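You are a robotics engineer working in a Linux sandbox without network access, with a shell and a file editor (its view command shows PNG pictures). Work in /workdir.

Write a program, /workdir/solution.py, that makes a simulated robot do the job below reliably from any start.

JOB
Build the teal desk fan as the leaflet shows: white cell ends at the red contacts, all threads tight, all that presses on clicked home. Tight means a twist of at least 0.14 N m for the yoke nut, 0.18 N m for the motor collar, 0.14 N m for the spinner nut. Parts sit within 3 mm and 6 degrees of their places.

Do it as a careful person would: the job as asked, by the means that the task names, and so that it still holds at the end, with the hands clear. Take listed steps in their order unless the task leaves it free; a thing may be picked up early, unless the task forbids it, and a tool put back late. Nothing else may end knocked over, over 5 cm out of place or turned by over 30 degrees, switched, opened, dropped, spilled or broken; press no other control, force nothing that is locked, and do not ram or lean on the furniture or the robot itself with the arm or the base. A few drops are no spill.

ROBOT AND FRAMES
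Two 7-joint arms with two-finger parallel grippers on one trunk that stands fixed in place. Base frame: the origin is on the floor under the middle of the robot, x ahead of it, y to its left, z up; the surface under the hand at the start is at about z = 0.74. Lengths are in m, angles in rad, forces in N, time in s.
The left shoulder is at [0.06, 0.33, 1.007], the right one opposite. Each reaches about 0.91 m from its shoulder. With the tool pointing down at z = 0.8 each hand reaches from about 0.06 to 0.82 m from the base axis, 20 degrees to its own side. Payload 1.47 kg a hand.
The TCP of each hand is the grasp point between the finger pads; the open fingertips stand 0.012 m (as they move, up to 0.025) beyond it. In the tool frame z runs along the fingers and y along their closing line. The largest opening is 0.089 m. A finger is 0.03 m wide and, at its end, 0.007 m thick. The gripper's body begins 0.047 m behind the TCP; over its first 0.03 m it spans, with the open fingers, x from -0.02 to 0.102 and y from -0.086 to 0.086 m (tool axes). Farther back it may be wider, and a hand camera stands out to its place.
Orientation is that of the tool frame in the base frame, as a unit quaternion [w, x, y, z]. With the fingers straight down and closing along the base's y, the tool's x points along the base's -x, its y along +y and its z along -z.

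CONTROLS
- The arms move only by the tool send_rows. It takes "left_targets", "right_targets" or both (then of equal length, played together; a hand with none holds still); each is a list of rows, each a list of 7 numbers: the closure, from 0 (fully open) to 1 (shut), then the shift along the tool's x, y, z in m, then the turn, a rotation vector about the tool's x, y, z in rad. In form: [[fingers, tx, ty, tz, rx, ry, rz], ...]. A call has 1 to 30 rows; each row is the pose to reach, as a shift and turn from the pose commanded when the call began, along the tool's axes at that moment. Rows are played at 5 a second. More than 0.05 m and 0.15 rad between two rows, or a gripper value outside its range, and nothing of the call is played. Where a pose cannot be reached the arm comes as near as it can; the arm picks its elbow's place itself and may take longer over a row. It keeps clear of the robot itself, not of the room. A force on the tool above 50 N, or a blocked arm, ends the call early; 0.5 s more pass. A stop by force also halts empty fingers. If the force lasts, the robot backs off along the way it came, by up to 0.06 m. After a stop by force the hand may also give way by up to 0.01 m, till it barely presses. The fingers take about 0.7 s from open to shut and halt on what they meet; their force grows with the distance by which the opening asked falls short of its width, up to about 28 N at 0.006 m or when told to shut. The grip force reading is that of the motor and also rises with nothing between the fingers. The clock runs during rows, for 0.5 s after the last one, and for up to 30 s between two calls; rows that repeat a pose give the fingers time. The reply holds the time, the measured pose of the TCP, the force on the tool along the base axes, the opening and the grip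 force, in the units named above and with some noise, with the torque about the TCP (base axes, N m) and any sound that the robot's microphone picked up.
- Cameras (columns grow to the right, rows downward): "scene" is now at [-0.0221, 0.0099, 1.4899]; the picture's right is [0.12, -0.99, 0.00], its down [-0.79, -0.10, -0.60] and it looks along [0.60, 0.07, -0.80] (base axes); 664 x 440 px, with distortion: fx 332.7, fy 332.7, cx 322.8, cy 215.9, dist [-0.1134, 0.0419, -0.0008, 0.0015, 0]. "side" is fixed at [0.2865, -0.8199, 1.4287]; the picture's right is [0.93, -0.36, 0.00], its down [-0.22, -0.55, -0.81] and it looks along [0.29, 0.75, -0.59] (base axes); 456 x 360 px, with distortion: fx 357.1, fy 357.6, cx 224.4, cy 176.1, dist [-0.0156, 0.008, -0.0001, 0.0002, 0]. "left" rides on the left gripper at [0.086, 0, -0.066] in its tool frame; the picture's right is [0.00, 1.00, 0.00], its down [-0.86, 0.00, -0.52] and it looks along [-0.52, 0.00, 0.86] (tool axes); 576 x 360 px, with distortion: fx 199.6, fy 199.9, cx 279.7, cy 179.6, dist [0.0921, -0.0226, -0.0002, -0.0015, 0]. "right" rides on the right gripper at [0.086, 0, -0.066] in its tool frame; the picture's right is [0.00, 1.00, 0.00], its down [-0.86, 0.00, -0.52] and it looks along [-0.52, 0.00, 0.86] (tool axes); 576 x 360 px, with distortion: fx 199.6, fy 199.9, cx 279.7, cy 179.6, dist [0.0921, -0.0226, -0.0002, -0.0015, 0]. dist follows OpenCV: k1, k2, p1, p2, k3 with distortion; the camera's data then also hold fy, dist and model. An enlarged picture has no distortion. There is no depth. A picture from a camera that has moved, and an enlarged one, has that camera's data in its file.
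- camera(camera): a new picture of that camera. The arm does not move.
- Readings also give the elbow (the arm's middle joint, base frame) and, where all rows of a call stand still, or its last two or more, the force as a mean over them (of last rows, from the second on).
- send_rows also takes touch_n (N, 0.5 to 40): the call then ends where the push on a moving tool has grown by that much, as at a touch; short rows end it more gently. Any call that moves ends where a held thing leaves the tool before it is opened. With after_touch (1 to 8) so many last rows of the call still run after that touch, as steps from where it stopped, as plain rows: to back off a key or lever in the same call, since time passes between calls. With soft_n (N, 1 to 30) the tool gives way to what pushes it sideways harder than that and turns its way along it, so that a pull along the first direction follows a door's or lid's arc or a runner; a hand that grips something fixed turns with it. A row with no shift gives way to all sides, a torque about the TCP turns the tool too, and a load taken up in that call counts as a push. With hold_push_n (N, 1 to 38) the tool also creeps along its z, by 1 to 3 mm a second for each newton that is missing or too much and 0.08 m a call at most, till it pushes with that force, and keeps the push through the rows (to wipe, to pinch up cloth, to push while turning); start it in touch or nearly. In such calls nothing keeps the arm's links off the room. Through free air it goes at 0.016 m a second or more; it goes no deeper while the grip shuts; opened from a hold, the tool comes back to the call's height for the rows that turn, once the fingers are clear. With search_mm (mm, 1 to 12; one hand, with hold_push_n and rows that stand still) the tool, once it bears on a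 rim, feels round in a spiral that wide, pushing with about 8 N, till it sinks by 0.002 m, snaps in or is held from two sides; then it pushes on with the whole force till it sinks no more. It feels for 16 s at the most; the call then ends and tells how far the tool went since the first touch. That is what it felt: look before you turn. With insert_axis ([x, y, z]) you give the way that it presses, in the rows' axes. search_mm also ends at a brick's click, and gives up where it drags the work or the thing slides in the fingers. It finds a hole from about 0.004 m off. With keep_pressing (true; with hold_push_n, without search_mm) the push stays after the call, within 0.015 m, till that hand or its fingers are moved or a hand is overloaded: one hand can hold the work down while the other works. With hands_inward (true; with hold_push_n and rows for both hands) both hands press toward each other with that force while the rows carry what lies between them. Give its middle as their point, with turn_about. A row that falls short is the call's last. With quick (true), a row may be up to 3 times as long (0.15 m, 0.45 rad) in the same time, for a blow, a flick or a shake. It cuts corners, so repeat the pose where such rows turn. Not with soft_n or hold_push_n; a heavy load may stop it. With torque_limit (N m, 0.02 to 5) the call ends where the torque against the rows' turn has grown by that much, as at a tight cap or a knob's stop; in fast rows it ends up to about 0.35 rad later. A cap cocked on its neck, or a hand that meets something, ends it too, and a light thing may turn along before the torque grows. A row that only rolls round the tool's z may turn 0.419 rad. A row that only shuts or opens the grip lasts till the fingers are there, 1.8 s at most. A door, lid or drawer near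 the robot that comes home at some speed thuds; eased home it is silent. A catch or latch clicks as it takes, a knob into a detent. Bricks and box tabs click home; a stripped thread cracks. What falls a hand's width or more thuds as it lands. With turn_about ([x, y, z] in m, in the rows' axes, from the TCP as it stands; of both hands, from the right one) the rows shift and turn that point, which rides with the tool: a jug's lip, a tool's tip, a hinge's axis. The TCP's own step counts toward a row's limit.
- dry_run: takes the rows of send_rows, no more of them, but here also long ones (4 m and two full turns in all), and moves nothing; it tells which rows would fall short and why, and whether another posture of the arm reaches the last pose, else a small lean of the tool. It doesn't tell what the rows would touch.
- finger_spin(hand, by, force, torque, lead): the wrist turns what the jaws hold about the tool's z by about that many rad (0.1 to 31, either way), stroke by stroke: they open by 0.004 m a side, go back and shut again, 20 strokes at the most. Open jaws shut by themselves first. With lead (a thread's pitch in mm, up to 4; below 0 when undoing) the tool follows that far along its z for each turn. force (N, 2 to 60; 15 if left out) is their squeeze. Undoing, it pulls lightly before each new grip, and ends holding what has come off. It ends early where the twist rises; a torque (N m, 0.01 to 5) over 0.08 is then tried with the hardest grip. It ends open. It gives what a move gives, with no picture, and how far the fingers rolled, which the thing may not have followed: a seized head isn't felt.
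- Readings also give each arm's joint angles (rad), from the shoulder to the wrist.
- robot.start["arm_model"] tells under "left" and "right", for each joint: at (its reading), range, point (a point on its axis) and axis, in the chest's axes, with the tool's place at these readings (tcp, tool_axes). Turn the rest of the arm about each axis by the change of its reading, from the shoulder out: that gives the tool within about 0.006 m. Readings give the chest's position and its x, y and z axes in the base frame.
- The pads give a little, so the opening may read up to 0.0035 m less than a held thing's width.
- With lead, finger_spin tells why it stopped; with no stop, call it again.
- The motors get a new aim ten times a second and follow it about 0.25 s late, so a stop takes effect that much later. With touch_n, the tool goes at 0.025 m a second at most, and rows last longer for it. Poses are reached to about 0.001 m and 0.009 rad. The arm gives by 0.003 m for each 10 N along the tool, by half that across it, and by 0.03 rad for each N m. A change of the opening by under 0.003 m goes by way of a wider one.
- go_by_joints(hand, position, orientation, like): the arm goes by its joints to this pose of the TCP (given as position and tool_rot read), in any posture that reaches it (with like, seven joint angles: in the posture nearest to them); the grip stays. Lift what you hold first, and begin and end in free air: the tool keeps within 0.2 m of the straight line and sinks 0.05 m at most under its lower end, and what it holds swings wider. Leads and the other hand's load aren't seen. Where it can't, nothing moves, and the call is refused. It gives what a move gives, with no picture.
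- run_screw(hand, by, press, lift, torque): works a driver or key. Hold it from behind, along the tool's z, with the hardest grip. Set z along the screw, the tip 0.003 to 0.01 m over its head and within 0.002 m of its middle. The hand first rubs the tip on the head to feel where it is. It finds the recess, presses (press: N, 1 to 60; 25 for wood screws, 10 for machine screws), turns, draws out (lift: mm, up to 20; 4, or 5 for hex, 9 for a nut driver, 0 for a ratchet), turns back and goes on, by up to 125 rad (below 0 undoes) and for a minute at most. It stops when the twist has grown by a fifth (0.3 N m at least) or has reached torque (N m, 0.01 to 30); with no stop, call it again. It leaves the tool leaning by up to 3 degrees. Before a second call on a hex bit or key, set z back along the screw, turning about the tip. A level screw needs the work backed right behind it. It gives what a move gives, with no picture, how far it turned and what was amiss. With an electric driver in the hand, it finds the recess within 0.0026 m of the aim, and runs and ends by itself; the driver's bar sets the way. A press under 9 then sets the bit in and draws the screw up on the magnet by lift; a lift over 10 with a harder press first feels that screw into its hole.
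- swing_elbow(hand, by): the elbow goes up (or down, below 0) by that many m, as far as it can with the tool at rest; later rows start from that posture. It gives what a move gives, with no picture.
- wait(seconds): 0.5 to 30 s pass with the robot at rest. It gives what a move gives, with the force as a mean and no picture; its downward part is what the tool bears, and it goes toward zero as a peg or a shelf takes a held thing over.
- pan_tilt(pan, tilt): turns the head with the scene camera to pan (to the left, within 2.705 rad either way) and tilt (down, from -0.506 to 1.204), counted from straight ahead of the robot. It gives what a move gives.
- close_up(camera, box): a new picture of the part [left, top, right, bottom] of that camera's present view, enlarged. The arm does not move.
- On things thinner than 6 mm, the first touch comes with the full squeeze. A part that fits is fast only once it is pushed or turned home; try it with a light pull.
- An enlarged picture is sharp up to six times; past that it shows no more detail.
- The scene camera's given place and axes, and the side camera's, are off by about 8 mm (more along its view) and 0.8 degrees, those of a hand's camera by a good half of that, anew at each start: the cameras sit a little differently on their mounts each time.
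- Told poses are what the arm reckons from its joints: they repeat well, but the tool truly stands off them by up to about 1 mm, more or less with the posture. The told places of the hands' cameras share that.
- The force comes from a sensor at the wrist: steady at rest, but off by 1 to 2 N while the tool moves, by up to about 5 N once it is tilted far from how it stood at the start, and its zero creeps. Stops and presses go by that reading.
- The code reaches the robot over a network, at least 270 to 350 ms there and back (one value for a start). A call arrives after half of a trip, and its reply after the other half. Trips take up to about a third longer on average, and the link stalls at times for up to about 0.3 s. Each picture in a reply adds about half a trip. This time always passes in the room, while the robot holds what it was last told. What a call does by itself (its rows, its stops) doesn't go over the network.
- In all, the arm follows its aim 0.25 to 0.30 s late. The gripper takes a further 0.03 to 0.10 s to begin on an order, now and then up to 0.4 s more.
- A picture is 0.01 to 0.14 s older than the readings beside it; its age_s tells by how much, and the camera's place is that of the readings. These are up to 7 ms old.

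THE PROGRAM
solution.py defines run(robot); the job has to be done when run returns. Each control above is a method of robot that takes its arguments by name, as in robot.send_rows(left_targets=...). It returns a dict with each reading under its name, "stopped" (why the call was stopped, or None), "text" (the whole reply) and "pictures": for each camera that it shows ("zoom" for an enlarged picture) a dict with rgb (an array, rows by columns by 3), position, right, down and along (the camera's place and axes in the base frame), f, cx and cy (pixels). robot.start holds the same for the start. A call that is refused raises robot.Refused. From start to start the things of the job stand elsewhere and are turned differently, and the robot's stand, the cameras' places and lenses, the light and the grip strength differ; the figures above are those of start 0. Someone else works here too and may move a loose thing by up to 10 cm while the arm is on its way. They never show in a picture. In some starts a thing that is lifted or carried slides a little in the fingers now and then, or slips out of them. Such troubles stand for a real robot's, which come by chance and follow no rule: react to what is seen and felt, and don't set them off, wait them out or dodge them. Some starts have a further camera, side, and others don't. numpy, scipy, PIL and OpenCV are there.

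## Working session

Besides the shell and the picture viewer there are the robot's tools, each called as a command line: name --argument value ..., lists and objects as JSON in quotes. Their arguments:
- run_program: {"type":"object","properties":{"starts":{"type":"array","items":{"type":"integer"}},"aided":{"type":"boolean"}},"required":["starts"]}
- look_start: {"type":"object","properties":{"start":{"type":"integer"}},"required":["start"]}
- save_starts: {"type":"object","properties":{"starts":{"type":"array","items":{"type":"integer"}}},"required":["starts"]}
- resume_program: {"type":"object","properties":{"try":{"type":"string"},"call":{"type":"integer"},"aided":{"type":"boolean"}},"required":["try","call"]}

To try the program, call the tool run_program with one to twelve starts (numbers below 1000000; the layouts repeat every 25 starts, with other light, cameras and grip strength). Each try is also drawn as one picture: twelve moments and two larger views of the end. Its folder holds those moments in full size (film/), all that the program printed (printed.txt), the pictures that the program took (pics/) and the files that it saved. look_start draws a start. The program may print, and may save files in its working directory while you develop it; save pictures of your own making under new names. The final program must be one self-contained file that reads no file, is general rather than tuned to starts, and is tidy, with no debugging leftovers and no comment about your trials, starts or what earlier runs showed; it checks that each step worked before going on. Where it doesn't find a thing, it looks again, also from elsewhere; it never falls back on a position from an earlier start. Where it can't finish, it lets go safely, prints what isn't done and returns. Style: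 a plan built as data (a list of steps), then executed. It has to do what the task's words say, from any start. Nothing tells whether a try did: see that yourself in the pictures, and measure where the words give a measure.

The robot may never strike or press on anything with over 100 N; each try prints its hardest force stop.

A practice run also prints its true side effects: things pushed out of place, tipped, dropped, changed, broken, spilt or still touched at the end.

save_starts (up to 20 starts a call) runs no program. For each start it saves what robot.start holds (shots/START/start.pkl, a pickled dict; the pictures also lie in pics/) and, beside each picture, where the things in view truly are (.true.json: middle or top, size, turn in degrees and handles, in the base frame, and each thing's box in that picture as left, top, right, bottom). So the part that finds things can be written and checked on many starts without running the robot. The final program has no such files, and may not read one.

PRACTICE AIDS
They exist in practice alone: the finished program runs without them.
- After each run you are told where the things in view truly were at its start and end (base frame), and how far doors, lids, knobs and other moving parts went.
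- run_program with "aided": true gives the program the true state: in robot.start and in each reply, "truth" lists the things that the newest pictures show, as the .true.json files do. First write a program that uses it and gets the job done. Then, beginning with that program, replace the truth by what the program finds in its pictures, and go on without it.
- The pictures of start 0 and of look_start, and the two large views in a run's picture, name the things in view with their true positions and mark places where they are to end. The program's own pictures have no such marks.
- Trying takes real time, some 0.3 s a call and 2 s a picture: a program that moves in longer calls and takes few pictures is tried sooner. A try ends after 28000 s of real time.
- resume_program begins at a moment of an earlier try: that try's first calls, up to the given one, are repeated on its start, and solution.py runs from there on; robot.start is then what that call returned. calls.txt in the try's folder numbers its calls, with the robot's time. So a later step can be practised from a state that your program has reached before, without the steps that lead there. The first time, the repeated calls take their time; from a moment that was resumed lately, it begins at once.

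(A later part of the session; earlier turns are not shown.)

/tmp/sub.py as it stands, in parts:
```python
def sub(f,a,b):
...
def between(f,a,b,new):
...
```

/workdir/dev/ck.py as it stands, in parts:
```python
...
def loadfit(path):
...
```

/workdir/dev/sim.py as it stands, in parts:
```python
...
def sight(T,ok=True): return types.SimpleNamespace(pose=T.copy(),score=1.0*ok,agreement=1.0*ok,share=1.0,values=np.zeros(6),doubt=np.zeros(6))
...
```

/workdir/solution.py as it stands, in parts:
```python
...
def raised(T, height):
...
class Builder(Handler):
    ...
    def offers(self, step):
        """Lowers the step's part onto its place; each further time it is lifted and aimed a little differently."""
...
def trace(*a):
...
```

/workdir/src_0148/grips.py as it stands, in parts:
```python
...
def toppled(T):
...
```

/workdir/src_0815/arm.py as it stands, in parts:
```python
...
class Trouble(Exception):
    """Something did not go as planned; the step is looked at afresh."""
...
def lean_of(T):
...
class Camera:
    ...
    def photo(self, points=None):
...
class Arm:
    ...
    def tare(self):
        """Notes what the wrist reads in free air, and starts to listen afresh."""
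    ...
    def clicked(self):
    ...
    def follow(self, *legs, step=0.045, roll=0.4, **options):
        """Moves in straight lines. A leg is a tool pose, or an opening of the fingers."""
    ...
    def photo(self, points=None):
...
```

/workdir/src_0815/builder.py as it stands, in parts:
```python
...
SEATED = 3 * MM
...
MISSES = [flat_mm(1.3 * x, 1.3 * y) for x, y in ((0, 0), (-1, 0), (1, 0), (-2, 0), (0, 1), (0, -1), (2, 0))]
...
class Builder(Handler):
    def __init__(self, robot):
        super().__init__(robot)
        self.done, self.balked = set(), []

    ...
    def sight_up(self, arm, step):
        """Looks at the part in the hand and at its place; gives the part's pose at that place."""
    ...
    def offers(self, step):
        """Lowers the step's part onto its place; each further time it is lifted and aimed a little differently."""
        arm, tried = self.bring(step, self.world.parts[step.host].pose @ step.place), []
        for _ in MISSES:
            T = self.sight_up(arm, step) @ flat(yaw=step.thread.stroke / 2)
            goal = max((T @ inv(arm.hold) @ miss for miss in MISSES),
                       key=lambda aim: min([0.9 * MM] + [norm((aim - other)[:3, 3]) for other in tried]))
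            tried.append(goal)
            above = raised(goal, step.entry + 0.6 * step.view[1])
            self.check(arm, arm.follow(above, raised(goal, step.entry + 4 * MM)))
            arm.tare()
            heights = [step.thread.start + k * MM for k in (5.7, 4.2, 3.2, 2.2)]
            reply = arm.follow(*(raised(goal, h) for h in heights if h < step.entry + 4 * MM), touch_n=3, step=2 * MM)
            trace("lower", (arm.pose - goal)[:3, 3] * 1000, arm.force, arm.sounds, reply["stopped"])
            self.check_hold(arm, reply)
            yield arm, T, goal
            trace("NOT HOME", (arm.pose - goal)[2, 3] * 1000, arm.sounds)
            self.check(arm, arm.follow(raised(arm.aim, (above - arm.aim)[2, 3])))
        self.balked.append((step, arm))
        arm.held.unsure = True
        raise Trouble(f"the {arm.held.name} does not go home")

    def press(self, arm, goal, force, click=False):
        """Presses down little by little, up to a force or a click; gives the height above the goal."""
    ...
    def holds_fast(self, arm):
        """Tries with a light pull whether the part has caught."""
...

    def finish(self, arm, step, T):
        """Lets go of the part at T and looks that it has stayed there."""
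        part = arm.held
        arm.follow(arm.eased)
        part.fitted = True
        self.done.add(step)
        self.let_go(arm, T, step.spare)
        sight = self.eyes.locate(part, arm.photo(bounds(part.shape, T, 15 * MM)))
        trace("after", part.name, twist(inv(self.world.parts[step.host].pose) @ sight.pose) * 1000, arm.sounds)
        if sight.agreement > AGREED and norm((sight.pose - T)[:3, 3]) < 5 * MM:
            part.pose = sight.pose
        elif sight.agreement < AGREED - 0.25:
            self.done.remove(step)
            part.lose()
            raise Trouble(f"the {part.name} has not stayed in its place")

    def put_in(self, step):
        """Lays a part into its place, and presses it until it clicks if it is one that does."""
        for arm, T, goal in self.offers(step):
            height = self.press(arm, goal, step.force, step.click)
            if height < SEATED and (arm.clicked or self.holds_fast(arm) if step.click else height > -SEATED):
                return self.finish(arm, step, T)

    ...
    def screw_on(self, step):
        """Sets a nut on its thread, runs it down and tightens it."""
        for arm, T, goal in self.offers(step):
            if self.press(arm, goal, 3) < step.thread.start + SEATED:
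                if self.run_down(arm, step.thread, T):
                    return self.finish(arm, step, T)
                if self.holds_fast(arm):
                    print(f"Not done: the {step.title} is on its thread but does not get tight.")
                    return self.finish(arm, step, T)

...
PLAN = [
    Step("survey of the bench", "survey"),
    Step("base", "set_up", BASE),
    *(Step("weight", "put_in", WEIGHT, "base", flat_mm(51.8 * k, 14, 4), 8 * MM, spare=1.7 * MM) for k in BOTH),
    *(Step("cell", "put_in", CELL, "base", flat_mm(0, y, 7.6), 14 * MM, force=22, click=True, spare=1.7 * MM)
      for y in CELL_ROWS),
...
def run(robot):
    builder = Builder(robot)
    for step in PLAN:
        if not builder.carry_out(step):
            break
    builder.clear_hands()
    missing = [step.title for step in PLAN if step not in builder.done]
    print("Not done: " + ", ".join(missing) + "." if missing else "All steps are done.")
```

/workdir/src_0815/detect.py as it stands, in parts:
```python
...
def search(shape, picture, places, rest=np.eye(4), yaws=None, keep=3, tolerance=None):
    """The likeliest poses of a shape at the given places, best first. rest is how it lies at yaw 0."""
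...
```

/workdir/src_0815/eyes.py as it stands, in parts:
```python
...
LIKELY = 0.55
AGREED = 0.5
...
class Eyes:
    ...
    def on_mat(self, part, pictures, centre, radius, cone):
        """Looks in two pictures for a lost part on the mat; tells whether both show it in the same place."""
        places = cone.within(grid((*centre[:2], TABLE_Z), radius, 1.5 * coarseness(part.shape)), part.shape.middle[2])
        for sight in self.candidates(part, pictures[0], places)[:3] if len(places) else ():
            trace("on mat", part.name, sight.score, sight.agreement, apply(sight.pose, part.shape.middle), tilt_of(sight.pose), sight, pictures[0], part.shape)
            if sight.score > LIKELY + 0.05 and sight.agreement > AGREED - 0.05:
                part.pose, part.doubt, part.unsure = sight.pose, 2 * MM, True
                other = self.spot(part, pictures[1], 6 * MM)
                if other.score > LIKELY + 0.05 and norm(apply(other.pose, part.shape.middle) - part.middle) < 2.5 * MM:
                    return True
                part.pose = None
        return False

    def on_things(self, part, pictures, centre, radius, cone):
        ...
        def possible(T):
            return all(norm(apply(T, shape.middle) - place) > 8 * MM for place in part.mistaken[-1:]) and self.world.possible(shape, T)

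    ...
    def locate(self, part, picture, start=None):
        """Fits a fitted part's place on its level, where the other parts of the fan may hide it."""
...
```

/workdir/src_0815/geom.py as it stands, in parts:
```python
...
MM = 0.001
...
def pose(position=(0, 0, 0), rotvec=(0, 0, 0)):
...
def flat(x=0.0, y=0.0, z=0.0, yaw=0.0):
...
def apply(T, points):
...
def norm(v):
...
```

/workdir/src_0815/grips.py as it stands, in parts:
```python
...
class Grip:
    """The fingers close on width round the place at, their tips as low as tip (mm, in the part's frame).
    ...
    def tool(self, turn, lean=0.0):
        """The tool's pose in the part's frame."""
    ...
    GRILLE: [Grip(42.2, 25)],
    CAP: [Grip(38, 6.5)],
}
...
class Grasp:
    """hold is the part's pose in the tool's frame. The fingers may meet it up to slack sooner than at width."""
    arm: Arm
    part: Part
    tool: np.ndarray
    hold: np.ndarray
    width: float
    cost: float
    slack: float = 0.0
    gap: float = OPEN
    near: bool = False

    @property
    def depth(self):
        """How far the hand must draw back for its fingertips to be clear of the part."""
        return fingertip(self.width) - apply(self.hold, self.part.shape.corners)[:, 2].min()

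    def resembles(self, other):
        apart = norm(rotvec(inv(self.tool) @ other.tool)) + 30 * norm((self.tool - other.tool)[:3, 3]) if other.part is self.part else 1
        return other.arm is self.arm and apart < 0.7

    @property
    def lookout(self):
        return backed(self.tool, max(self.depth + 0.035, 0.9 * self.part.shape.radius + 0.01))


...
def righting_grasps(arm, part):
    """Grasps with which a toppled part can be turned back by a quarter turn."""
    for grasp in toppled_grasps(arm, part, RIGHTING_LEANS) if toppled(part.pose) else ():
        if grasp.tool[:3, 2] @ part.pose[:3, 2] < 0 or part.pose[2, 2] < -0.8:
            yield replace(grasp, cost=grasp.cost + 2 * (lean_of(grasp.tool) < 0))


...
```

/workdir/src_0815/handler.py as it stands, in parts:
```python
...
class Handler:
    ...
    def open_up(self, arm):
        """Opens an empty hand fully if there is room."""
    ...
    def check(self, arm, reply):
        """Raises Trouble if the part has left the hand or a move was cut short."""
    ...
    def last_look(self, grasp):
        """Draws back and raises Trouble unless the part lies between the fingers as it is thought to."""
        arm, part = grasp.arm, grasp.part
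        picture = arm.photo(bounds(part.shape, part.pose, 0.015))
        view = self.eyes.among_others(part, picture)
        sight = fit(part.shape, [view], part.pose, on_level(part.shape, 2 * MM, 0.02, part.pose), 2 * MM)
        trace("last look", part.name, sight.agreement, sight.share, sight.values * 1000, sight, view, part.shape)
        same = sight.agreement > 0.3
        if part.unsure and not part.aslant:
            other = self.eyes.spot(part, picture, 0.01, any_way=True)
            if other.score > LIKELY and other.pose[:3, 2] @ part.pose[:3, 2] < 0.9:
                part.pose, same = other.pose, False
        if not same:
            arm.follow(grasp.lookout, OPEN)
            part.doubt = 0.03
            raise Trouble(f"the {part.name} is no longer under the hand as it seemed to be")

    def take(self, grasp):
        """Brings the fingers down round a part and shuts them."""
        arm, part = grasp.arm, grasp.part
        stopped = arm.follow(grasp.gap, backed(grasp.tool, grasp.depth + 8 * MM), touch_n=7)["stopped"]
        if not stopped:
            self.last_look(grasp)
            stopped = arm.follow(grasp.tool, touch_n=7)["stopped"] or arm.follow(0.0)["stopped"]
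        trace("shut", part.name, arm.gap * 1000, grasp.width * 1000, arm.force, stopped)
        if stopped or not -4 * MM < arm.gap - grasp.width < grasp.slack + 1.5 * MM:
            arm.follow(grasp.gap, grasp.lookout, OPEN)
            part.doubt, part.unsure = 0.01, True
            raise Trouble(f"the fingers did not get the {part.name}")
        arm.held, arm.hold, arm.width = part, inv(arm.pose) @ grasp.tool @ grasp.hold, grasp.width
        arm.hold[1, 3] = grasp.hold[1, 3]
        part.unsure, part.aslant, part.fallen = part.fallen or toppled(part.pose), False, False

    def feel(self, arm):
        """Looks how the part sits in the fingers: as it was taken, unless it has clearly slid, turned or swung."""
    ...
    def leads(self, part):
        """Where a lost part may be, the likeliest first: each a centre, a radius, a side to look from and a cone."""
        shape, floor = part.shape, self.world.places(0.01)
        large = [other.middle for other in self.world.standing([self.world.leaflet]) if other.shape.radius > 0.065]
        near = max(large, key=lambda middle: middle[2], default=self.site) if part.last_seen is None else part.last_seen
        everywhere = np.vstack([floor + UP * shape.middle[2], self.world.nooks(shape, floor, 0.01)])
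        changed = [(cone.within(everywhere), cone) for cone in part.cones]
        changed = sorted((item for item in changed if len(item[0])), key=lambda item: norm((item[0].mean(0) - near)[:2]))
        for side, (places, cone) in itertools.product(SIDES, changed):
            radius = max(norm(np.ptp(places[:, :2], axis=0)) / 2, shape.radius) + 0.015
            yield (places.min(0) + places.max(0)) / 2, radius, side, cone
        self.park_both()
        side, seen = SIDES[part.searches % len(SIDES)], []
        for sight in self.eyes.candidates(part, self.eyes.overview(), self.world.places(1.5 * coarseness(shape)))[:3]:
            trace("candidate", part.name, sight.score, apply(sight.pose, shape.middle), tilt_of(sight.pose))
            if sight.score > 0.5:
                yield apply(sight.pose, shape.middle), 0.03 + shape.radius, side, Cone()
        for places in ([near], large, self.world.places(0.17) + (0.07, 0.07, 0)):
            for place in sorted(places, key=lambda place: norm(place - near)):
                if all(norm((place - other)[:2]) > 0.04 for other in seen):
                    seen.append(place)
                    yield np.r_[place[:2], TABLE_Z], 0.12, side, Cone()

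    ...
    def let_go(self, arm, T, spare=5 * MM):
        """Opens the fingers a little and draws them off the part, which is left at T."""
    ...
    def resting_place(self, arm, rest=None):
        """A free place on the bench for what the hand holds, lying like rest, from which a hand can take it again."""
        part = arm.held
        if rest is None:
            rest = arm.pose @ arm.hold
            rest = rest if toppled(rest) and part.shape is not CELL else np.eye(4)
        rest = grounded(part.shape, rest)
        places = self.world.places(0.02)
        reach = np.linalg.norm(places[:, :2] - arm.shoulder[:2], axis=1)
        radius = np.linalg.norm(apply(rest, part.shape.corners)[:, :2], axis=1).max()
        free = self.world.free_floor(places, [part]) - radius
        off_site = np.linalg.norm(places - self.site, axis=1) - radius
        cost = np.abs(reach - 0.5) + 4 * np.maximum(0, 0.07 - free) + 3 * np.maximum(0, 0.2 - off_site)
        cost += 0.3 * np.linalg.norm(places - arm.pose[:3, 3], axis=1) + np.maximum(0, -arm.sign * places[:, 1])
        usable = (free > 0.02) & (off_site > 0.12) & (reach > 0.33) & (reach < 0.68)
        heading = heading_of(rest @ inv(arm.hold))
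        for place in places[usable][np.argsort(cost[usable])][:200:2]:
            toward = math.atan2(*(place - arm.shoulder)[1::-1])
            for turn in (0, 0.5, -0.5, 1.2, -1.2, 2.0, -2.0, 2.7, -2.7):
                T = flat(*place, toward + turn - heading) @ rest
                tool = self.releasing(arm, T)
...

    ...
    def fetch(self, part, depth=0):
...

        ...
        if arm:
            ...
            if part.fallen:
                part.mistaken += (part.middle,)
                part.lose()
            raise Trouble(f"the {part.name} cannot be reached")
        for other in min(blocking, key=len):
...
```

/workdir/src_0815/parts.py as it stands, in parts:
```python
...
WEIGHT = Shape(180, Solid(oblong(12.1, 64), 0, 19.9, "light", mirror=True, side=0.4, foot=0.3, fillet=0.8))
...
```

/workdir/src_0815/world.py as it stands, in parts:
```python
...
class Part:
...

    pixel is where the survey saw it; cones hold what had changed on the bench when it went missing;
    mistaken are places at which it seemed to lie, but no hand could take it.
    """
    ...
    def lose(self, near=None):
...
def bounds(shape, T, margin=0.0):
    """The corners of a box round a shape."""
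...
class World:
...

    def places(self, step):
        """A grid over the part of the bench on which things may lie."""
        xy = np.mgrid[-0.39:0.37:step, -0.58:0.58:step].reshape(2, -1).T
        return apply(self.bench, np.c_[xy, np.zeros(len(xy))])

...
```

```bash
cd /workdir/dev; cat crop.py | head -30; cat > offers.py <<'EOF'
import sys, re, glob, os
from collections import defaultdict
stat = defaultdict(list)
for pat in sys.argv[1:]:
  for d in sorted(glob.glob('/workdir/runs/%s_start*' % pat)):
    if not os.path.exists(d + '/log.txt'): continue
    step, n = None, 0
    for line in list(open(d + '/log.txt')) + ['=== STEP 99 end']:
        m = re.search(r'=== STEP (\d+) (.*)', line)
        if m:
            if step and n: stat[step].append((n, os.path.basename(d).replace('_start', ':')))
            step, n = m.group(2).strip(), 0
        elif '] lower ' in line: n += 1
for s, v in stat.items():
    print(s, len(v), 'first', sum(n == 1 for n, _ in v), [f'{d}={n}' for n, d in v if n > 1])
EOF
python offers.py 029 030 031 033; grep -h "held yoke\|after yoke" ../runs/033_*/log.txt | grep -v "0.8[5-9] 0.8[5-9] 0.8" | cut -c1-110 | head -40
```

```text
from ck import *
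# crop.py out RUN k... : raw crops round the fitted part
ims=[]
for k in sys.argv[3:]:
    run=sys.argv[2]
    if '/' in k: run,k=k.split('/')
    p,d=loadfit(f'{run}/fits/{int(k):03d}.pkl'); sh=globals()[d['shape']]
    m=apply(d['pose'],sh.middle); c=p.project(m); r=1.5*sh.radius/p.grain(m)
    M=np.array([[120/r,0,120-c[0]*120/r],[0,120/r,120-c[1]*120/r]])
    im=cv2.warpAffine(p.rgb[...,::-1].astype(np.uint8),M,(240,240),flags=cv2.INTER_CUBIC)
    cv2.putText(im,f"{k} {math.degrees(tilt_of(d['pose'])):.0f}",(3,14),0,0.5,(0,255,255),1); ims.append(im)
ims+=[ims[0]*0]*(-len(ims)%6)
cv2.imwrite(sys.argv[1],np.vstack([np.hstack(ims[i:i+6]) for i in range(0,len(ims),6)]))
weight 43 first 43 []
cell 42 first 42 []
dial board 21 first 21 []
shell 21 first 20 ['029:78=15']
knob 42 first 39 ['029:79=56', '029:85=2', '033:108=8']
yoke 20 first 17 ['033:103=2', '033:104=2', '033:110=15']
yoke nut 20 first 14 ['029:78=70', '029:83=2', '029:84=2', '033:102=2', '033:110=2', '033:111=2']
drum 18 first 16 ['029:83=15', '033:108=3']
clip 36 first 36 []
motor 17 first 17 []
motor collar 17 first 16 ['029:81=56']
impeller 16 first 16 []
spinner nut 16 first 16 []
grille 16 first 16 []
cap 16 first 14 ['033:108=3', '033:111=9']
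[367 568s] after yoke [  -0.17   13.83   27.3     0.      0.   3139.88] [] 
[255 419s] held yoke SUNK 0.46 0.74 0.74 [  1.19   0.73  -0.36   2.17  -2.25 -10.06] #68
[268 443s] held yoke firm 0.86 0.80 0.88 [ 2.3   1.05 -0.8   2.91 -7.16 -5.39] #71
[283 464s] after yoke [-0.38 13.05 27.3   0.    0.   -8.1 ] [] 
[71 155s] held yoke firm 0.84 0.82 0.85 [ 1.29  1.15 -0.57  3.34 -9.88  1.29] #27
[340 550s] held yoke firm 0.85 0.82 0.87 [  1.64   1.07  -0.43   3.14 -10.02  -2.55] #89
[353 569s] after yoke [-0.46 13.47 27.3   0.    0.    1.11] [] 
[309 496s] held yoke firm 0.67 0.67 0.69 [ 0.97  0.71 -0.65  1.33 -6.76 -7.6 ] #87
[322 518s] held yoke firm 0.83 0.81 0.85 [  1.38   0.66  -1.1    2.5  -10.73  -0.67] #90
[346 550s] after yoke [-0.43 13.37 27.3   0.    0.   -4.27] [] 
[350 544s] after yoke [-0.54 13.22 27.3   0.    0.   -5.16] [] 
[283 464s] held yoke firm 0.85 0.83 0.88 [  1.93   0.05  -0.87   0.24 -10.12  -7.05] #74
[294 480s] after yoke [    0.23    12.81    27.3     -0.      -0.   -3139.1 ] [] 
[294 471s] held yoke firm 0.78 0.75 0.85 [ 1.59  0.98 -0.47  4.03 -9.1  -3.74] #83
[308 495s] held yoke firm 0.87 0.83 0.87 [  1.74   0.68  -0.87   2.57 -11.81   1.64] #88
[320 513s] after yoke [-0.33 13.34 27.3   0.    0.   -7.66] [] 
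[440 684s] held yoke firm 0.70 0.69 0.70 [ 1.26  0.35 -0.62 -0.06 -3.37  3.3 ] #127
[466 725s] after yoke [-0.46 14.14 27.3   0.    0.   -4.18] [] 
[291 478s] held yoke firm 0.85 0.84 0.86 [ 0.88  0.5  -0.34  0.15 -9.88 -0.9 ] #74
[303 496s] after yoke [    0.14    13.63    27.3     -0.      -0.   -3139.81] [] 
[287 459s] held yoke firm 0.84 0.85 0.86 [ 1.2   1.   -1.19  2.8  -6.05 -2.41] #70
[301 483s] held yoke firm 0.80 0.78 0.84 [ 1.71  0.94 -0.93  1.55 -4.01 -3.72] #74
[366 574s] held yoke firm 0.90 0.90 0.90 [-0.21 -0.01  0.14 -0.12  1.25  0.97] #88
[382 602s] held yoke firm 0.82 0.81 0.85 [ 1.38  0.89 -0.78  1.91 -4.47 -5.58] #94
[463 723s] held yoke firm 0.83 0.82 0.85 [ 1.34  0.87 -0.88  1.91 -4.51 -5.5 ] #114
[475 740s] after yoke [-0.78 13.9  27.3   0.    0.   -3.8 ] [] 
[354 580s] after yoke [    0.57    13.59    27.3     -0.      -0.   -3140.76] [] 
```

```bash
cd /workdir/runs/033_start106; grep -n "#11[7-9]\|#12[0-6]" log.txt | cut -c1-170; n=$(grep -n "#120" log.txt | head -1 | cut -d: -f1); awk -v n=$n 'NR>n && NR<n+14' log.txt | grep -v "SWUNG \[" | cut -c1-170; cd ../../dev; python - <<'EOF'
from ck import *
p,d=loadfit('033_start106/fits/120.pkl'); print({k:(v if np.isscalar(v) else type(v)) for k,v in d.items()})
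EOF
grep -n "def score" -A14 ../src/detect.py; rm -f a.png
```

```text
190:[212 413s] on things weight1 0.44 0.45 0.92 [ 0.68 -0.14  0.78] 1.38 #117
192:[223 430s] VIEWS weight1 [0.82 0.17 0.75] 0.06 #118
193:[223 430s] spot spinner 0.92 #119
194:[223 430s] on mat weight1 0.70 0.68 [0.84 0.2  0.75] 0.00 #120
195:[223 430s] spot weight1 0.66 #121
196:[225 434s] leaflet  0.70 [ 0.07 -0.03  0.    0.    0.   -0.56] #122
197:[227 439s] spot drum 0.92 #123
198:[229 443s] last look drum 0.80 0.87 [ 0.38 -0.22  0.    0.    0.   -0.73] #124
200:[234 452s] held drum firm 0.86 0.86 0.87 0.87 [-0.15  0.58 -0.75  1.77 -5.52 -0.66] #125
203:[241 464s] spot weight1 0.59 #126
[223 430s] spot weight1 0.66 #121
[225 434s] leaflet  0.70 [ 0.07 -0.03  0.    0.    0.   -0.56] #122
[227 439s] spot drum 0.92 #123
[229 443s] last look drum 0.80 0.87 [ 0.38 -0.22  0.    0.    0.   -0.73] #124
[231 448s] shut drum 36.70 38.00 [-0.4 -0.1  0.5] None 
[234 452s] held drum firm 0.86 0.86 0.87 0.87 [-0.15  0.58 -0.75  1.77 -5.52 -0.66] #125
[234 452s] spokes 0.74 -0.18 
[236 457s] set down [0.14 0.22 1.05] [-0.1 -0.1  0.3] 
[241 464s] spot weight1 0.59 #126
[241 464s] spot weight1 0.58 #127
[243 468s] last look weight1 0.25 1.00 [ -0.2   -0.75   0.     0.     0.   -15.56] #128
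[243 468s] spot weight1 0.68 #129
[244 470s] TROUBLE the weight1 is no longer under the hand as it seemed to be  
{'rgb': <class 'numpy.ndarray'>, 'told': <class 'numpy.ndarray'>, 'camera': <class 'numpy.ndarray'>, 'f': 370.3, 'centre': <class 'numpy.ndarray'>, 'cast': -0.019655452072620386, 'pose': <class 'numpy.ndarray'>, 'shape': 'WEIGHT', 'call': 223, 'screens': <class 'list'>, 'arms': <class 'list'>}
187:def score(shape, picture, result):
188-    tolerance = max(coarseness(shape) / 2.5, 0.7 * MM, picture.grain(result.pose[:3, 3]))
189-    marks = likeness(shape, picture, result.pose, np.zeros((1, 3)), tolerance)[0]
190-    return float(merit(np.r_[(marks[0] + result.agreement * result.share ** 0.5) / 2, marks[1:]]))
191-
192-
193-def hollowness(shape, picture, T):
194-    """How much the picture speaks for (above 0) or against the underside that it would show of the shape at T."""
195-    ray = picture.camera[:3, 3] - T[:3, 3]
196-    if shape not in UNDERSIDES or T[:3, 2] @ ray > -0.3 * norm(ray):
197-        return 0.0
198-    *rings, height = UNDERSIDES[shape]
199-    colours = (sample(picture.smooth, picture.project(apply(T, np.c_[ring, np.full(len(ring), height)] * MM))[None]) for ring in rings)
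200-    inner, outer = (np.percentile(colour[0], 15, axis=0) + 5 for colour in colours)
201-    return 1.5 * (0.8 - np.clip(min(inner / outer), 0.55, 1))
```

```bash
cd /workdir/runs/033_start106; awk 'NR>204' log.txt | grep -v "SWUNG \[" | grep "TROUBLE\|on mat\|VIEWS\|last look\|spot weight\|candidate" | cut -c1-130 | head -50
```

```text
[243 468s] last look weight1 0.25 1.00 [ -0.2   -0.75   0.     0.     0.   -15.56] #128
[243 468s] spot weight1 0.68 #129
[244 470s] TROUBLE the weight1 is no longer under the hand as it seemed to be  
[248 478s] spot weight1 0.29 #130
[248 478s] spot weight1 0.31 #131
[248 478s] TROUBLE the weight1 is not where it was seen  
[254 490s] VIEWS weight1 [ 0.7  -0.08  0.77] 0.11 #133
[254 490s] on mat weight1 0.24 0.29 [ 0.69 -0.01  0.75] 0.00 #138
[254 490s] on mat weight1 0.18 0.17 [ 0.68 -0.01  0.75] 0.00 #139
[254 490s] on mat weight1 0.21 0.27 [ 0.68 -0.01  0.75] 1.57 #140
[258 499s] VIEWS weight1 [ 0.59 -0.43  0.78] 0.10 #142
[262 505s] VIEWS weight1 [ 0.7  -0.08  0.77] 0.11 #145
[262 505s] on mat weight1 0.35 0.28 [ 0.65 -0.03  0.75] 0.00 #150
[262 505s] on mat weight1 0.34 0.32 [ 0.65 -0.04  0.75] 0.00 #151
[262 505s] on mat weight1 0.32 0.21 [ 0.65 -0.01  0.75] 0.00 #152
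[266 516s] VIEWS weight1 [ 0.59 -0.43  0.78] 0.10 #154
[271 528s] TROUBLE the weight1 does not lie as it seemed to  
[277 536s] VIEWS weight1 [ 0.59 -0.43  0.78] 0.10 #160
[281 542s] VIEWS weight1 [ 0.7  -0.08  0.77] 0.11 #163
[281 542s] on mat weight1 0.25 0.27 [ 0.69 -0.01  0.75] 0.00 #168
[281 542s] on mat weight1 0.24 0.29 [ 0.68 -0.01  0.75] 0.00 #169
[281 542s] on mat weight1 0.19 0.15 [ 0.69 -0.01  0.75] 0.00 #170
[285 550s] VIEWS weight1 [ 0.59 -0.43  0.78] 0.10 #172
[290 562s] TROUBLE the weight1 does not lie as it seemed to  
[296 571s] VIEWS weight1 [ 0.59 -0.43  0.78] 0.10 #178
[300 576s] VIEWS weight1 [ 0.7  -0.08  0.77] 0.11 #181
[300 576s] on mat weight1 0.23 0.28 [ 0.69 -0.01  0.75] 0.00 #186
[300 576s] on mat weight1 0.22 0.21 [ 0.68 -0.01  0.75] 0.00 #187
[300 576s] on mat weight1 0.22 0.27 [ 0.69 -0.01  0.75] 1.57 #188
[304 586s] VIEWS weight1 [ 0.59 -0.43  0.78] 0.10 #190
[309 598s] TROUBLE the weight1 does not lie as it seemed to  
[315 606s] VIEWS weight1 [ 0.59 -0.43  0.78] 0.10 #196
[319 611s] VIEWS weight1 [ 0.7  -0.08  0.77] 0.11 #199
[319 611s] on mat weight1 0.24 0.25 [ 0.69 -0.01  0.75] 0.00 #204
[319 611s] on mat weight1 0.23 0.27 [ 0.68 -0.01  0.75] 0.00 #205
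[319 611s] on mat weight1 0.18 0.15 [ 0.7  -0.01  0.75] 0.00 #206
[323 621s] VIEWS weight1 [ 0.59 -0.43  0.78] 0.10 #208
[328 635s] TROUBLE the weight1 does not lie as it seemed to  
```

```bash
cd /workdir/src; cat ../dev/sub.py; PYTHONPATH=../dev python - <<'EOF'
from sub import *
sub('grips.py', "CAP: [Grip(38, 6.5)],", "CAP: [Grip(38, 8.2)],")
sub('grips.py', '''        if grasp.tool[:3, 2] @ part.pose[:3, 2] < 0 or part.pose[2, 2] < -0.8:
            yield replace(grasp, cost=grasp.cost + 2 * (lean_of(grasp.tool) < 0))
''', '''        grasp.cost += 2 * (lean_of(grasp.tool) < 0)
        if grasp.tool[:3, 2] @ part.pose[:3, 2] < 0 or part.pose[2, 2] < -0.8:
            yield grasp
        elif part.shape is WEIGHT:
            yield replace(grasp, hold=grasp.hold @ pose(2 * WEIGHT.middle, (0, math.pi, 0)))
''')
sub('world.py', "mistaken are places at which it seemed to lie, but no hand could take it.", "mistaken are places at which it has seemed to lie since then.")
sub('world.py', '''    @property
    def middle(self):
        return apply(self.pose, self.shape.middle)
''', '''    def dismiss(self):
        """Drops a sighting that has not held up."""
        self.mistaken += (self.middle,)
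        self.lose()

    def ruled_out(self, T):
        """The first search after a mistake passes over the places of mistakes."""
        return not self.searches and any(norm(apply(T, self.shape.middle) - place) < 8 * MM for place in self.mistaken)

    @property
    def middle(self):
        return apply(self.pose, self.shape.middle)
''')
sub('world.py', '''    def places(self, step):
        """A grid over the part of the bench on which things may lie."""
        xy = np.mgrid[-0.39:0.37:step, -0.58:0.58:step].reshape(2, -1).T
''', '''    def places(self, step, beyond=0.0):
        """A grid over the part of the bench on which things may lie, and beyond it over the next bench."""
        xy = np.mgrid[-0.39:0.37:step, -0.58 - beyond:0.58:step].reshape(2, -1).T
''')
sub('eyes.py', "if sight.score > LIKELY + 0.05 and sight.agreement > AGREED - 0.05:", "if sight.score > LIKELY + 0.05 and sight.agreement > AGREED - 0.05 and not part.ruled_out(sight.pose):")
sub('eyes.py', "return all(norm(apply(T, shape.middle) - place) > 8 * MM for place in part.mistaken[-1:]) and self.world.possible(shape, T)", "return not part.ruled_out(T) and self.world.possible(shape, T)")
sub('handler.py', '''                part.lose()
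                raise Trouble(f"the {part.name} is not where it was seen")''', '''                part.dismiss()
                raise Trouble(f"the {part.name} is not where it was seen")''')
sub('handler.py', '''                part.lose()
                raise Trouble(f"the {part.name} does not lie as it seemed to")''', '''                part.dismiss()
                raise Trouble(f"the {part.name} does not lie as it seemed to")''')
sub('handler.py', '''                part.mistaken += (part.middle,)
                part.lose()
''', '''                part.dismiss()
''')
sub('handler.py', '''            if other.score > LIKELY and other.pose[:3, 2] @ part.pose[:3, 2] < 0.9:
''', '''            alike = other.pose[:3, 2] @ part.pose[:3, 2]
            if other.score > LIKELY and (abs(alike) if part.shape is WEIGHT else alike) < 0.9:
''')
sub('handler.py', '''part.fallen or toppled(part.pose), False, False
''', '''part.fallen or toppled(part.pose), False, False
        part.cones = part.mistaken = ()
''')
sub('handler.py', "shape, floor = part.shape, self.world.places(0.01)", "shape, floor = part.shape, self.world.places(0.01, 0.2)")
sub('handler.py', "self.world.places(0.17) + (0.07, 0.07, 0)", "self.world.places(0.17, 0.17) + (0.07, 0.07, 0)")
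sub('handler.py', '''        cost += 0.3 * np.linalg.norm(places - arm.pose[:3, 3], axis=1) + np.maximum(0, -arm.sign * places[:, 1])
''', '''        cost += 0.3 * np.linalg.norm(places - arm.pose[:3, 3], axis=1) + np.maximum(0, -arm.sign * places[:, 1])
        cost += np.maximum(0, np.abs(places[:, 1]) - 0.35)
''')
sub('builder.py', '''        for _ in MISSES:
            T = self.sight_up(arm, step) @ flat(yaw=step.thread.stroke / 2)
            goal = max((T @ inv(arm.hold) @ miss for miss in MISSES),
''', '''        turn = flat(yaw=sum(other is step for other, _ in self.balked) * math.pi / 4)
        for _ in MISSES:
            T = self.sight_up(arm, step) @ flat(yaw=step.thread.stroke / 2)
            goal = max((T @ inv(arm.hold) @ turn @ miss @ inv(turn) for miss in MISSES),
''')
sub('builder.py', '''    def finish(self, arm, step, T):
        """Lets go of the part at T and looks that it has stayed there."""
        part = arm.held
        arm.follow(arm.eased)
        part.fitted = True
        self.done.add(step)
        self.let_go(arm, T, step.spare)
''', '''    def press_on_top(self, arm, step, grip):
        """Presses with the fingertips on a part that was let go at the tool pose grip, until it clicks."""
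        above = arm.aim
        for push in (1.0, 1.3, 1.6):
            if not arm.clicked:
                arm.tare()
                arm.follow(max(0, arm.width - 12 * MM), grip, touch_n=2, step=3 * MM)
                self.press(arm, arm.pose, push * step.force, click=True)
                self.check(arm, arm.follow(above))
        self.open_up(arm)

    def finish(self, arm, step, T):
        """Lets go of the part at T, and makes sure that it has stayed there and has not sprung out of its catch."""
        part, grip = arm.held, arm.eased
        arm.follow(grip)
        part.fitted = True
        self.done.add(step)
        self.let_go(arm, T, step.spare)
        if step.click and arm.sounds[-1:] == ["pop"]:
            self.press_on_top(arm, step, grip)
            if not arm.clicked:
                print(f"Not done: the {step.title} is in its place but has not clicked.")
''')
sub('builder.py', "(arm.clicked or self.holds_fast(arm) if step.click else height > -SEATED)", "(arm.clicked or self.holds_fast(arm) or arm.clicked if step.click else height > -SEATED)")
EOF
grep -n "middle" shape.py | head -5; cat ../dev/x_flip.py | head -40; cat ../dev/build.py
```

```text
def sub(f,a,b):
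    s=open(f).read(); assert s.count(a)==1,(f,a,s.count(a)); open(f,'w').write(s.replace(a,b))
def between(f,a,b,new):
    s=open(f).read(); assert s.count(a)==1,(f,a,s.count(a)); i=s.index(a); j=s.index(b,i) if b else len(s); open(f,'w').write(s[:i]+new+s[j:])
14:        middle = np.array(sign) * [width / 2 - corner, depth / 2 - corner] + [x, y]
15:        arcs.append(middle + corner * np.c_[np.cos(angles), np.sin(angles)])
140:        middle = corners.mean(0)
141:        frame = pose(middle * MM)
187:        self.middle = (self.corners.min(0) + self.corners.max(0)) / 2


# flipping exploration (development only)
START = int(os.getcwd().split('start')[-1])
_righting = righting_grasps


def forward_grasps(arm, part):
    for g in toppled_grasps(arm, part, RIGHTING_LEANS):
        if part.pose[2, 2] > 0.8 or g.tool[:3, 2] @ part.pose[:3, 2] > 0 or part.pose[2, 2] < -0.8:
            yield replace(g, cost=g.cost + 2 * (lean_of(g.tool) < 0))


def tip_over(b, part, again):
    global righting_grasps
    righting_grasps = forward_grasps
    try:
        arm = b.pick(lambda: b.reachable([part], forward_grasps))
        if not arm:
            b.fetch(part)
            arm = b.pick(lambda: b.reachable([part], forward_grasps))
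        righting_grasps = forward_grasps if again else _righting
        lean = max(RIGHTING_LEANS, key=lambda lean: abs(lean - lean_of(arm.pose)))
        b.set_down(arm, b.resting_place(arm, tool_down(0, 0, 0, 0, lean) @ arm.hold))
    finally:
        righting_grasps = _righting


def explore(b, step):
    for name, tips in {0: (('nut', 2), ('clip1', 2), ('weight1', 1), ('collar', 2), ('motor', 1)),
                       1: (('spinner', 2), ('cap', 2), ('knob1', 2), ('board', 1), ('nut', 1)),
                       2: (('clip1', 1), ('collar', 1), ('cap', 1), ('knob1', 1), ('spinner', 1), ('yoke', 1))}[START % 3]:
        part = b.world.parts[name]
        try:
            trace('=== FLIP', name, tips)
            for k in range(tips):
                tip_over(b, part, k + 1 < tips)
        except Exception as e:
            print(name, 'flip', repr(e))
            trace('TROUBLE', repr(e))
import sys,re,ast
# build.py [resume=path] [until=N] [extra=file] | final
FILES=('geom','shape','parts','picture','detect','arm','world','eyes','grips','handler','builder')
src=''.join(open(f'/workdir/src/{f}.py').read() for f in FILES)
if sys.argv[1:]==['final']:
    lines=src.split('\n'); drop=set()
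    for node in ast.walk(ast.parse(src)):
        if isinstance(node,ast.Expr) and isinstance(node.value,ast.Call) and getattr(node.value.func,'id','')=='trace':
            drop|=set(range(node.lineno-1,node.end_lineno))
    src='\n'.join(l for i,l in enumerate(lines) if i not in drop)
    src=re.sub(r'\n{4,}','\n\n\n',src)
    assert 'trace' not in src and 'CONFIG' not in src
else:
    cfg={k:(int(v) if v.isdigit() else v) for k,v in (a.split('=') for a in sys.argv[1:])}
    if 'resume' in cfg: cfg['resume']='/workdir/runs/'+cfg['resume']
    src+=open('/workdir/dev/hooks.py').read().replace('__CONFIG__',repr(cfg))
    if 'extra' in cfg: src+=open('/workdir/dev/'+cfg['extra']).read()
compile(src,'solution.py','exec')
open('/workdir/solution.py','w').write(src)
```

```bash
cd /workdir/src; PYTHONPATH=../dev python - <<'EOF'
from sub import *
sub('builder.py', "(arm.clicked or self.holds_fast(arm) or arm.clicked if step.click else height > -SEATED)", "(arm.clicked or self.holds_fast(arm) if step.click else height > -SEATED)")
between('builder.py', '    def press_on_top(', '        sight = self.eyes.locate(part, arm.photo(bounds(part.shape, T, 15 * MM)))', '''    def press_on_top(self, arm, step, grip):
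        """Presses with the fingertips on a part that was let go at the tool pose grip, until it clicks."""
        above = arm.aim
        for force in step.force * np.array([0.7, 1.0, 1.5]):
            if not arm.clicked:
                arm.tare()
                arm.follow(max(0, arm.width - 12 * MM), grip, touch_n=3, step=2 * MM)
                self.press(arm, grip, force)
                self.check(arm, arm.follow(above))
        self.open_up(arm)

    def finish(self, arm, step, T):
        """Lets go of the part at T, and makes sure that it has stayed there and has not sprung out of its catch."""
        part, grip = arm.held, arm.eased
        arm.follow(grip)
        part.fitted = True
        self.done.add(step)
        self.let_go(arm, T, step.spare)
        if arm.sounds[-1:] == ["pop"]:
            if step.click:
                self.press_on_top(arm, step, grip)
            if not arm.clicked:
                self.flaws.append(f"a catch that came loose at the {step.title}")
''')
sub('builder.py', '''                    print(f"Not done: the {step.title} is on its thread but does not get tight.")
''', '''                    self.flaws.append(f"tightening the {step.title}")
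''')
sub('builder.py', "self.done, self.balked = set(), []", "self.done, self.balked, self.flaws = set(), [], []")
sub('builder.py', "missing = [step.title for step in PLAN if step not in builder.done]", "missing = builder.flaws + [step.title for step in PLAN if step not in builder.done]")
EOF
cat ../dev/hooks.py; cat ../dev/x_drop.py
```

```text
# ---- development only ----
import os, pickle, time, json, traceback
np.set_printoptions(precision=2, suppress=True, linewidth=200)
DEV = dict(calls=0, clock=0.0, n=0, t0=time.time())
CONFIG = __CONFIG__
LOG = open('log.txt', 'w')


def trace(*a):
    pic = next((x for x in a if isinstance(x, Picture)), None)
    sight = next((x for x in a if isinstance(x, Fit)), None)
    shape = next((x for x in a if isinstance(x, Shape)), None)
    tag = ''
    if a[0] == 'SWUNG' and np.abs(a[1] - a[2]).max() < 0.25:
        return
    if a[0] == 'VIEWS':
        DEV['n'] += 1
        tag = f"#{DEV['n']}"
        os.makedirs('fits', exist_ok=True)
        for k, p in enumerate(a[-1]):
            cv2.imwrite(f"fits/{DEV['n']:03d}_views_{a[1]}_{k}.jpg", p.rgb[..., ::-1].astype(np.uint8))
        Saver(open(f"fits/{DEV['n']:03d}_views.pkl", 'wb')).dump(
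            (DEV['builder'].world, a[1:5], [dict(rgb=p.rgb.astype(np.uint8), told=p.told, camera=p.camera, f=p.f, centre=p.centre, cast=p.cast,
                                                 fingers=inv(p.screens[0][1])) for p in a[-1]]))
        a = a[:-2]
    if a[0] == 'CHANGES':
        if any(x[-1] > 80 for x in a[2]) and any(p.pose is None for p in DEV['builder'].world.parts.values()):
            DEV['n'] += 1
            tag = f"#{DEV['n']}"
            os.makedirs('fits', exist_ok=True)
            im = pic.rgb[..., ::-1].astype(np.uint8).copy()
            im[a[-1] > 0.7, 2] = 255
            cv2.imwrite(f"fits/{DEV['n']:03d}_changes.jpg", im)
        a = a[:-1]
    if pic is not None and sight is not None and a[0] != 'seen':
        DEV['n'] += 1
        tag = f"#{DEV['n']}"
        os.makedirs('fits', exist_ok=True)
        im = cv2.resize(pic.rgb[..., ::-1].astype(np.uint8), None, fx=1.5, fy=1.5, interpolation=cv2.INTER_CUBIC)
        view = sight.views[0]
        to_camera = inv(pic.camera) @ sight.pose
        if len(view.points):
            good = (np.abs(view.misses(to_camera)) < 1.5 * max(1, 0.25 * MM / view.grain)) & (view.weight > 0)
            for p, ok in zip(pic.pixels(apply(to_camera, view.points)), good):
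                q = ((p + 0.5) * 1.5 - 0.5) * 16
                cv2.circle(im, (int(q[0]), int(q[1])), 12, (0, 255, 255) if ok else (255, 0, 255), -1, cv2.LINE_AA, 4)
        cv2.putText(im, f'{tag} {a[0]} {a[1]}', (4, 16), 0, 0.55, (0, 255, 255), 1)
        cv2.imwrite(f"fits/{DEV['n']:03d}_{a[0]}_{a[1]}.jpg", im, [1, 92])
        names = {v: k for k, v in globals().items() if isinstance(v, Shape)}
        pickle.dump(dict(rgb=pic.rgb.astype(np.uint8), told=pic.told, camera=pic.camera, f=pic.f, centre=pic.centre, cast=pic.cast,
                         pose=sight.pose, shape=names.get(shape), call=DEV['calls'],
                         screens=[(next((n for s, n in names.items() if s.solids is solids), None), inv(b)) for solids, b in pic.screens],
                         arms=[(x.pose, x.gap) for x in DEV['builder'].arms]),
                    open(f"fits/{DEV['n']:03d}.pkl", 'wb'))
    words = [f'{x:.2f}' if isinstance(x, float) else str(x) for x in a if not isinstance(x, (Picture, Fit, Shape))]
    LOG.write(f"[{DEV['calls']} {DEV['clock']:.0f}s] {' '.join(words)} {tag}\n")
    LOG.flush()


class Counted:
    def __init__(self, robot):
        self.robot, self.Refused = robot, robot.Refused
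        self.start = robot.start

    def __getattr__(self, name):
        def call(**kw):
            DEV['calls'] += 1
            if DEV['calls'] > 1400 or time.time() - DEV['t0'] > 3300:
                raise KeyboardInterrupt('too long')
            reply = getattr(self.robot, name)(**kw)
            DEV['clock'] = reply.get('clock', DEV['clock'])
            DEV['reply'] = reply
            with open('replies.txt', 'a') as f:
                f.write(f"[{DEV['calls']}] {name} {({k: v for k, v in kw.items() if 'targets' not in k})} {[(len(v), np.round(v[-1], 4).tolist()) for k, v in kw.items() if 'targets' in k]}\n{reply['text']}\n")
            if reply.get('truth'):
                DEV['truth'] = reply['truth']
            return reply
        return call


class Saver(pickle.Pickler):
    def persistent_id(self, x):
        if isinstance(x, Counted):
            return 'robot'
        if isinstance(x, Shape):
            return next(k for k, v in globals().items() if v is x)
        if isinstance(x, Step):
            return str(PLAN.index(x))
        if isinstance(x, type) and globals().get(x.__name__) is x:
            return x.__name__
        return None


class Loader(pickle.Unpickler):
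    def persistent_load(self, k):
        return DEV['robot'] if k == 'robot' else PLAN[int(k)] if k.isdigit() else globals()[k]


def checkpoint(builder, number):
    view = builder.eyes.survey_view
    if view is not None:
        view.rgb = view.smooth = view.taken = None
        view.clues, view.screens = {}, []
    Saver(open(f'ck_{number}.pkl', 'wb')).dump((builder.__dict__, number, DEV['calls']))
    trace('CHECKPOINT', number, 'call', DEV['calls'], 'real', round(time.time() - DEV['t0']))


_init, _carry_out, _clear = Builder.__init__, Builder.carry_out, Builder.clear_hands


def dev_init(builder, robot):
    _init(builder, robot)
    DEV['builder'], DEV['first'] = builder, 0
    if CONFIG.get('resume'):
        state, DEV['first'], DEV['calls'] = Loader(open(CONFIG['resume'], 'rb')).load()
        builder.__dict__.update(state)
        builder.__dict__.setdefault('balked', [])
        DEV['first'] = CONFIG.get('first', DEV['first'])


def dev_carry_out(builder, step):
    number = PLAN.index(step)
    if number < DEV['first']:
        return True
    checkpoint(builder, number)
    if number >= CONFIG.get('until', 99):
        return False
    trace('=== STEP', number, step.title)
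    return _carry_out(builder, step)


Builder.__init__, Builder.carry_out = dev_init, dev_carry_out
_run = run


def run(robot):
    DEV['robot'] = Counted(robot)
    if CONFIG.get('resume'):
        DEV['robot'].start = pickle.load(open('/workdir/shots/0/start.pkl', 'rb'))
    try:
        _run(DEV['robot'])
    except BaseException:
        print(traceback.format_exc()[-1200:])
    checkpoint(DEV['builder'], 99)
    print('calls', DEV['calls'], 'real', round(time.time() - DEV['t0']), 'cpu', round(time.process_time()))


# drop injection (development only)
DROPS = {76: (2, 3, 4, 5, 6), 79: (8, 9, 11, 13, 14), 81: (15, 16, 17, 18), 84: (7, 10, 12, 20, 21), 85: (6, 9, 14, 15, 18, 21)}
START = int(os.getcwd().split('start')[-1])
DROPPED = set()
_sight_up = Builder.sight_up


def dropping_sight_up(builder, arm, step):
    number = PLAN.index(step)
    if number not in DROPS.get(START, ()) or number in DROPPED:
        return _sight_up(builder, arm, step)
    DROPPED.add(number)
    rng = np.random.default_rng(START * 100 + number)
    host = builder.world.parts[step.host]
    like = builder.placings(arm, step, arm.hold, arm.width, host.pose @ step.place)[0][1]
    view = like @ inv(arm.hold) @ pose((-step.view[0], 0, -step.entry - step.view[1]))
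    back = (arm.pose - view)[:3, 3] * (1, 1, 0)
    far = rng.uniform(0, 0.05)
    T = shifted(view, back / norm(back) * far + UP * rng.uniform(0, 0.01))
    while builder.room_now(arm, T) < 0.01:
        T = raised(T, 0.005)
    builder.travel(arm, T)
    trace('INJECTED DROP', arm.held.name, far, (arm.pose @ arm.hold - host.pose @ step.place)[:3, 3] * 1000)
    arm.follow(min(OPEN, arm.width + 0.008), arm.aim, arm.aim)
    builder.check_hold(arm, dict(stopped='left the tool'))


Builder.sight_up = dropping_sight_up
```

```bash
cd /workdir/dev; cat > x_pop.py <<'EOF'


# release without a click (development only)
START = int(os.getcwd().split('start')[-1])
UNCLICKED = {112: (21,), 113: (21,), 114: (9, 14, 20, 21), 115: (6, 7, 20, 21)}.get(START, ())
_put_in = Builder.put_in


def unclicked_put_in(builder, step):
    if PLAN.index(step) not in UNCLICKED:
        return _put_in(builder, step)
    for arm, T, goal in builder.offers(step):
        for _ in range(20):
            height = (arm.pose - goal)[2, 3]
            if height < 1.6 * MM or arm.push > step.force:
                break
            arm.follow(raised(arm.aim, -0.7 * MM))
        if height < SEATED:
            trace('INJECTED RELEASE', height * 1000, arm.sounds)
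            if not arm.clicked:
                arm.sounds.append('pop')
            return builder.finish(arm, step, T)


Builder.put_in = unclicked_put_in
EOF
python build.py extra=x_pop.py; cd ..; python -m pyflakes solution.py 2>/dev/null | head; cp -r src src_0910
```

```text
(no output)
```

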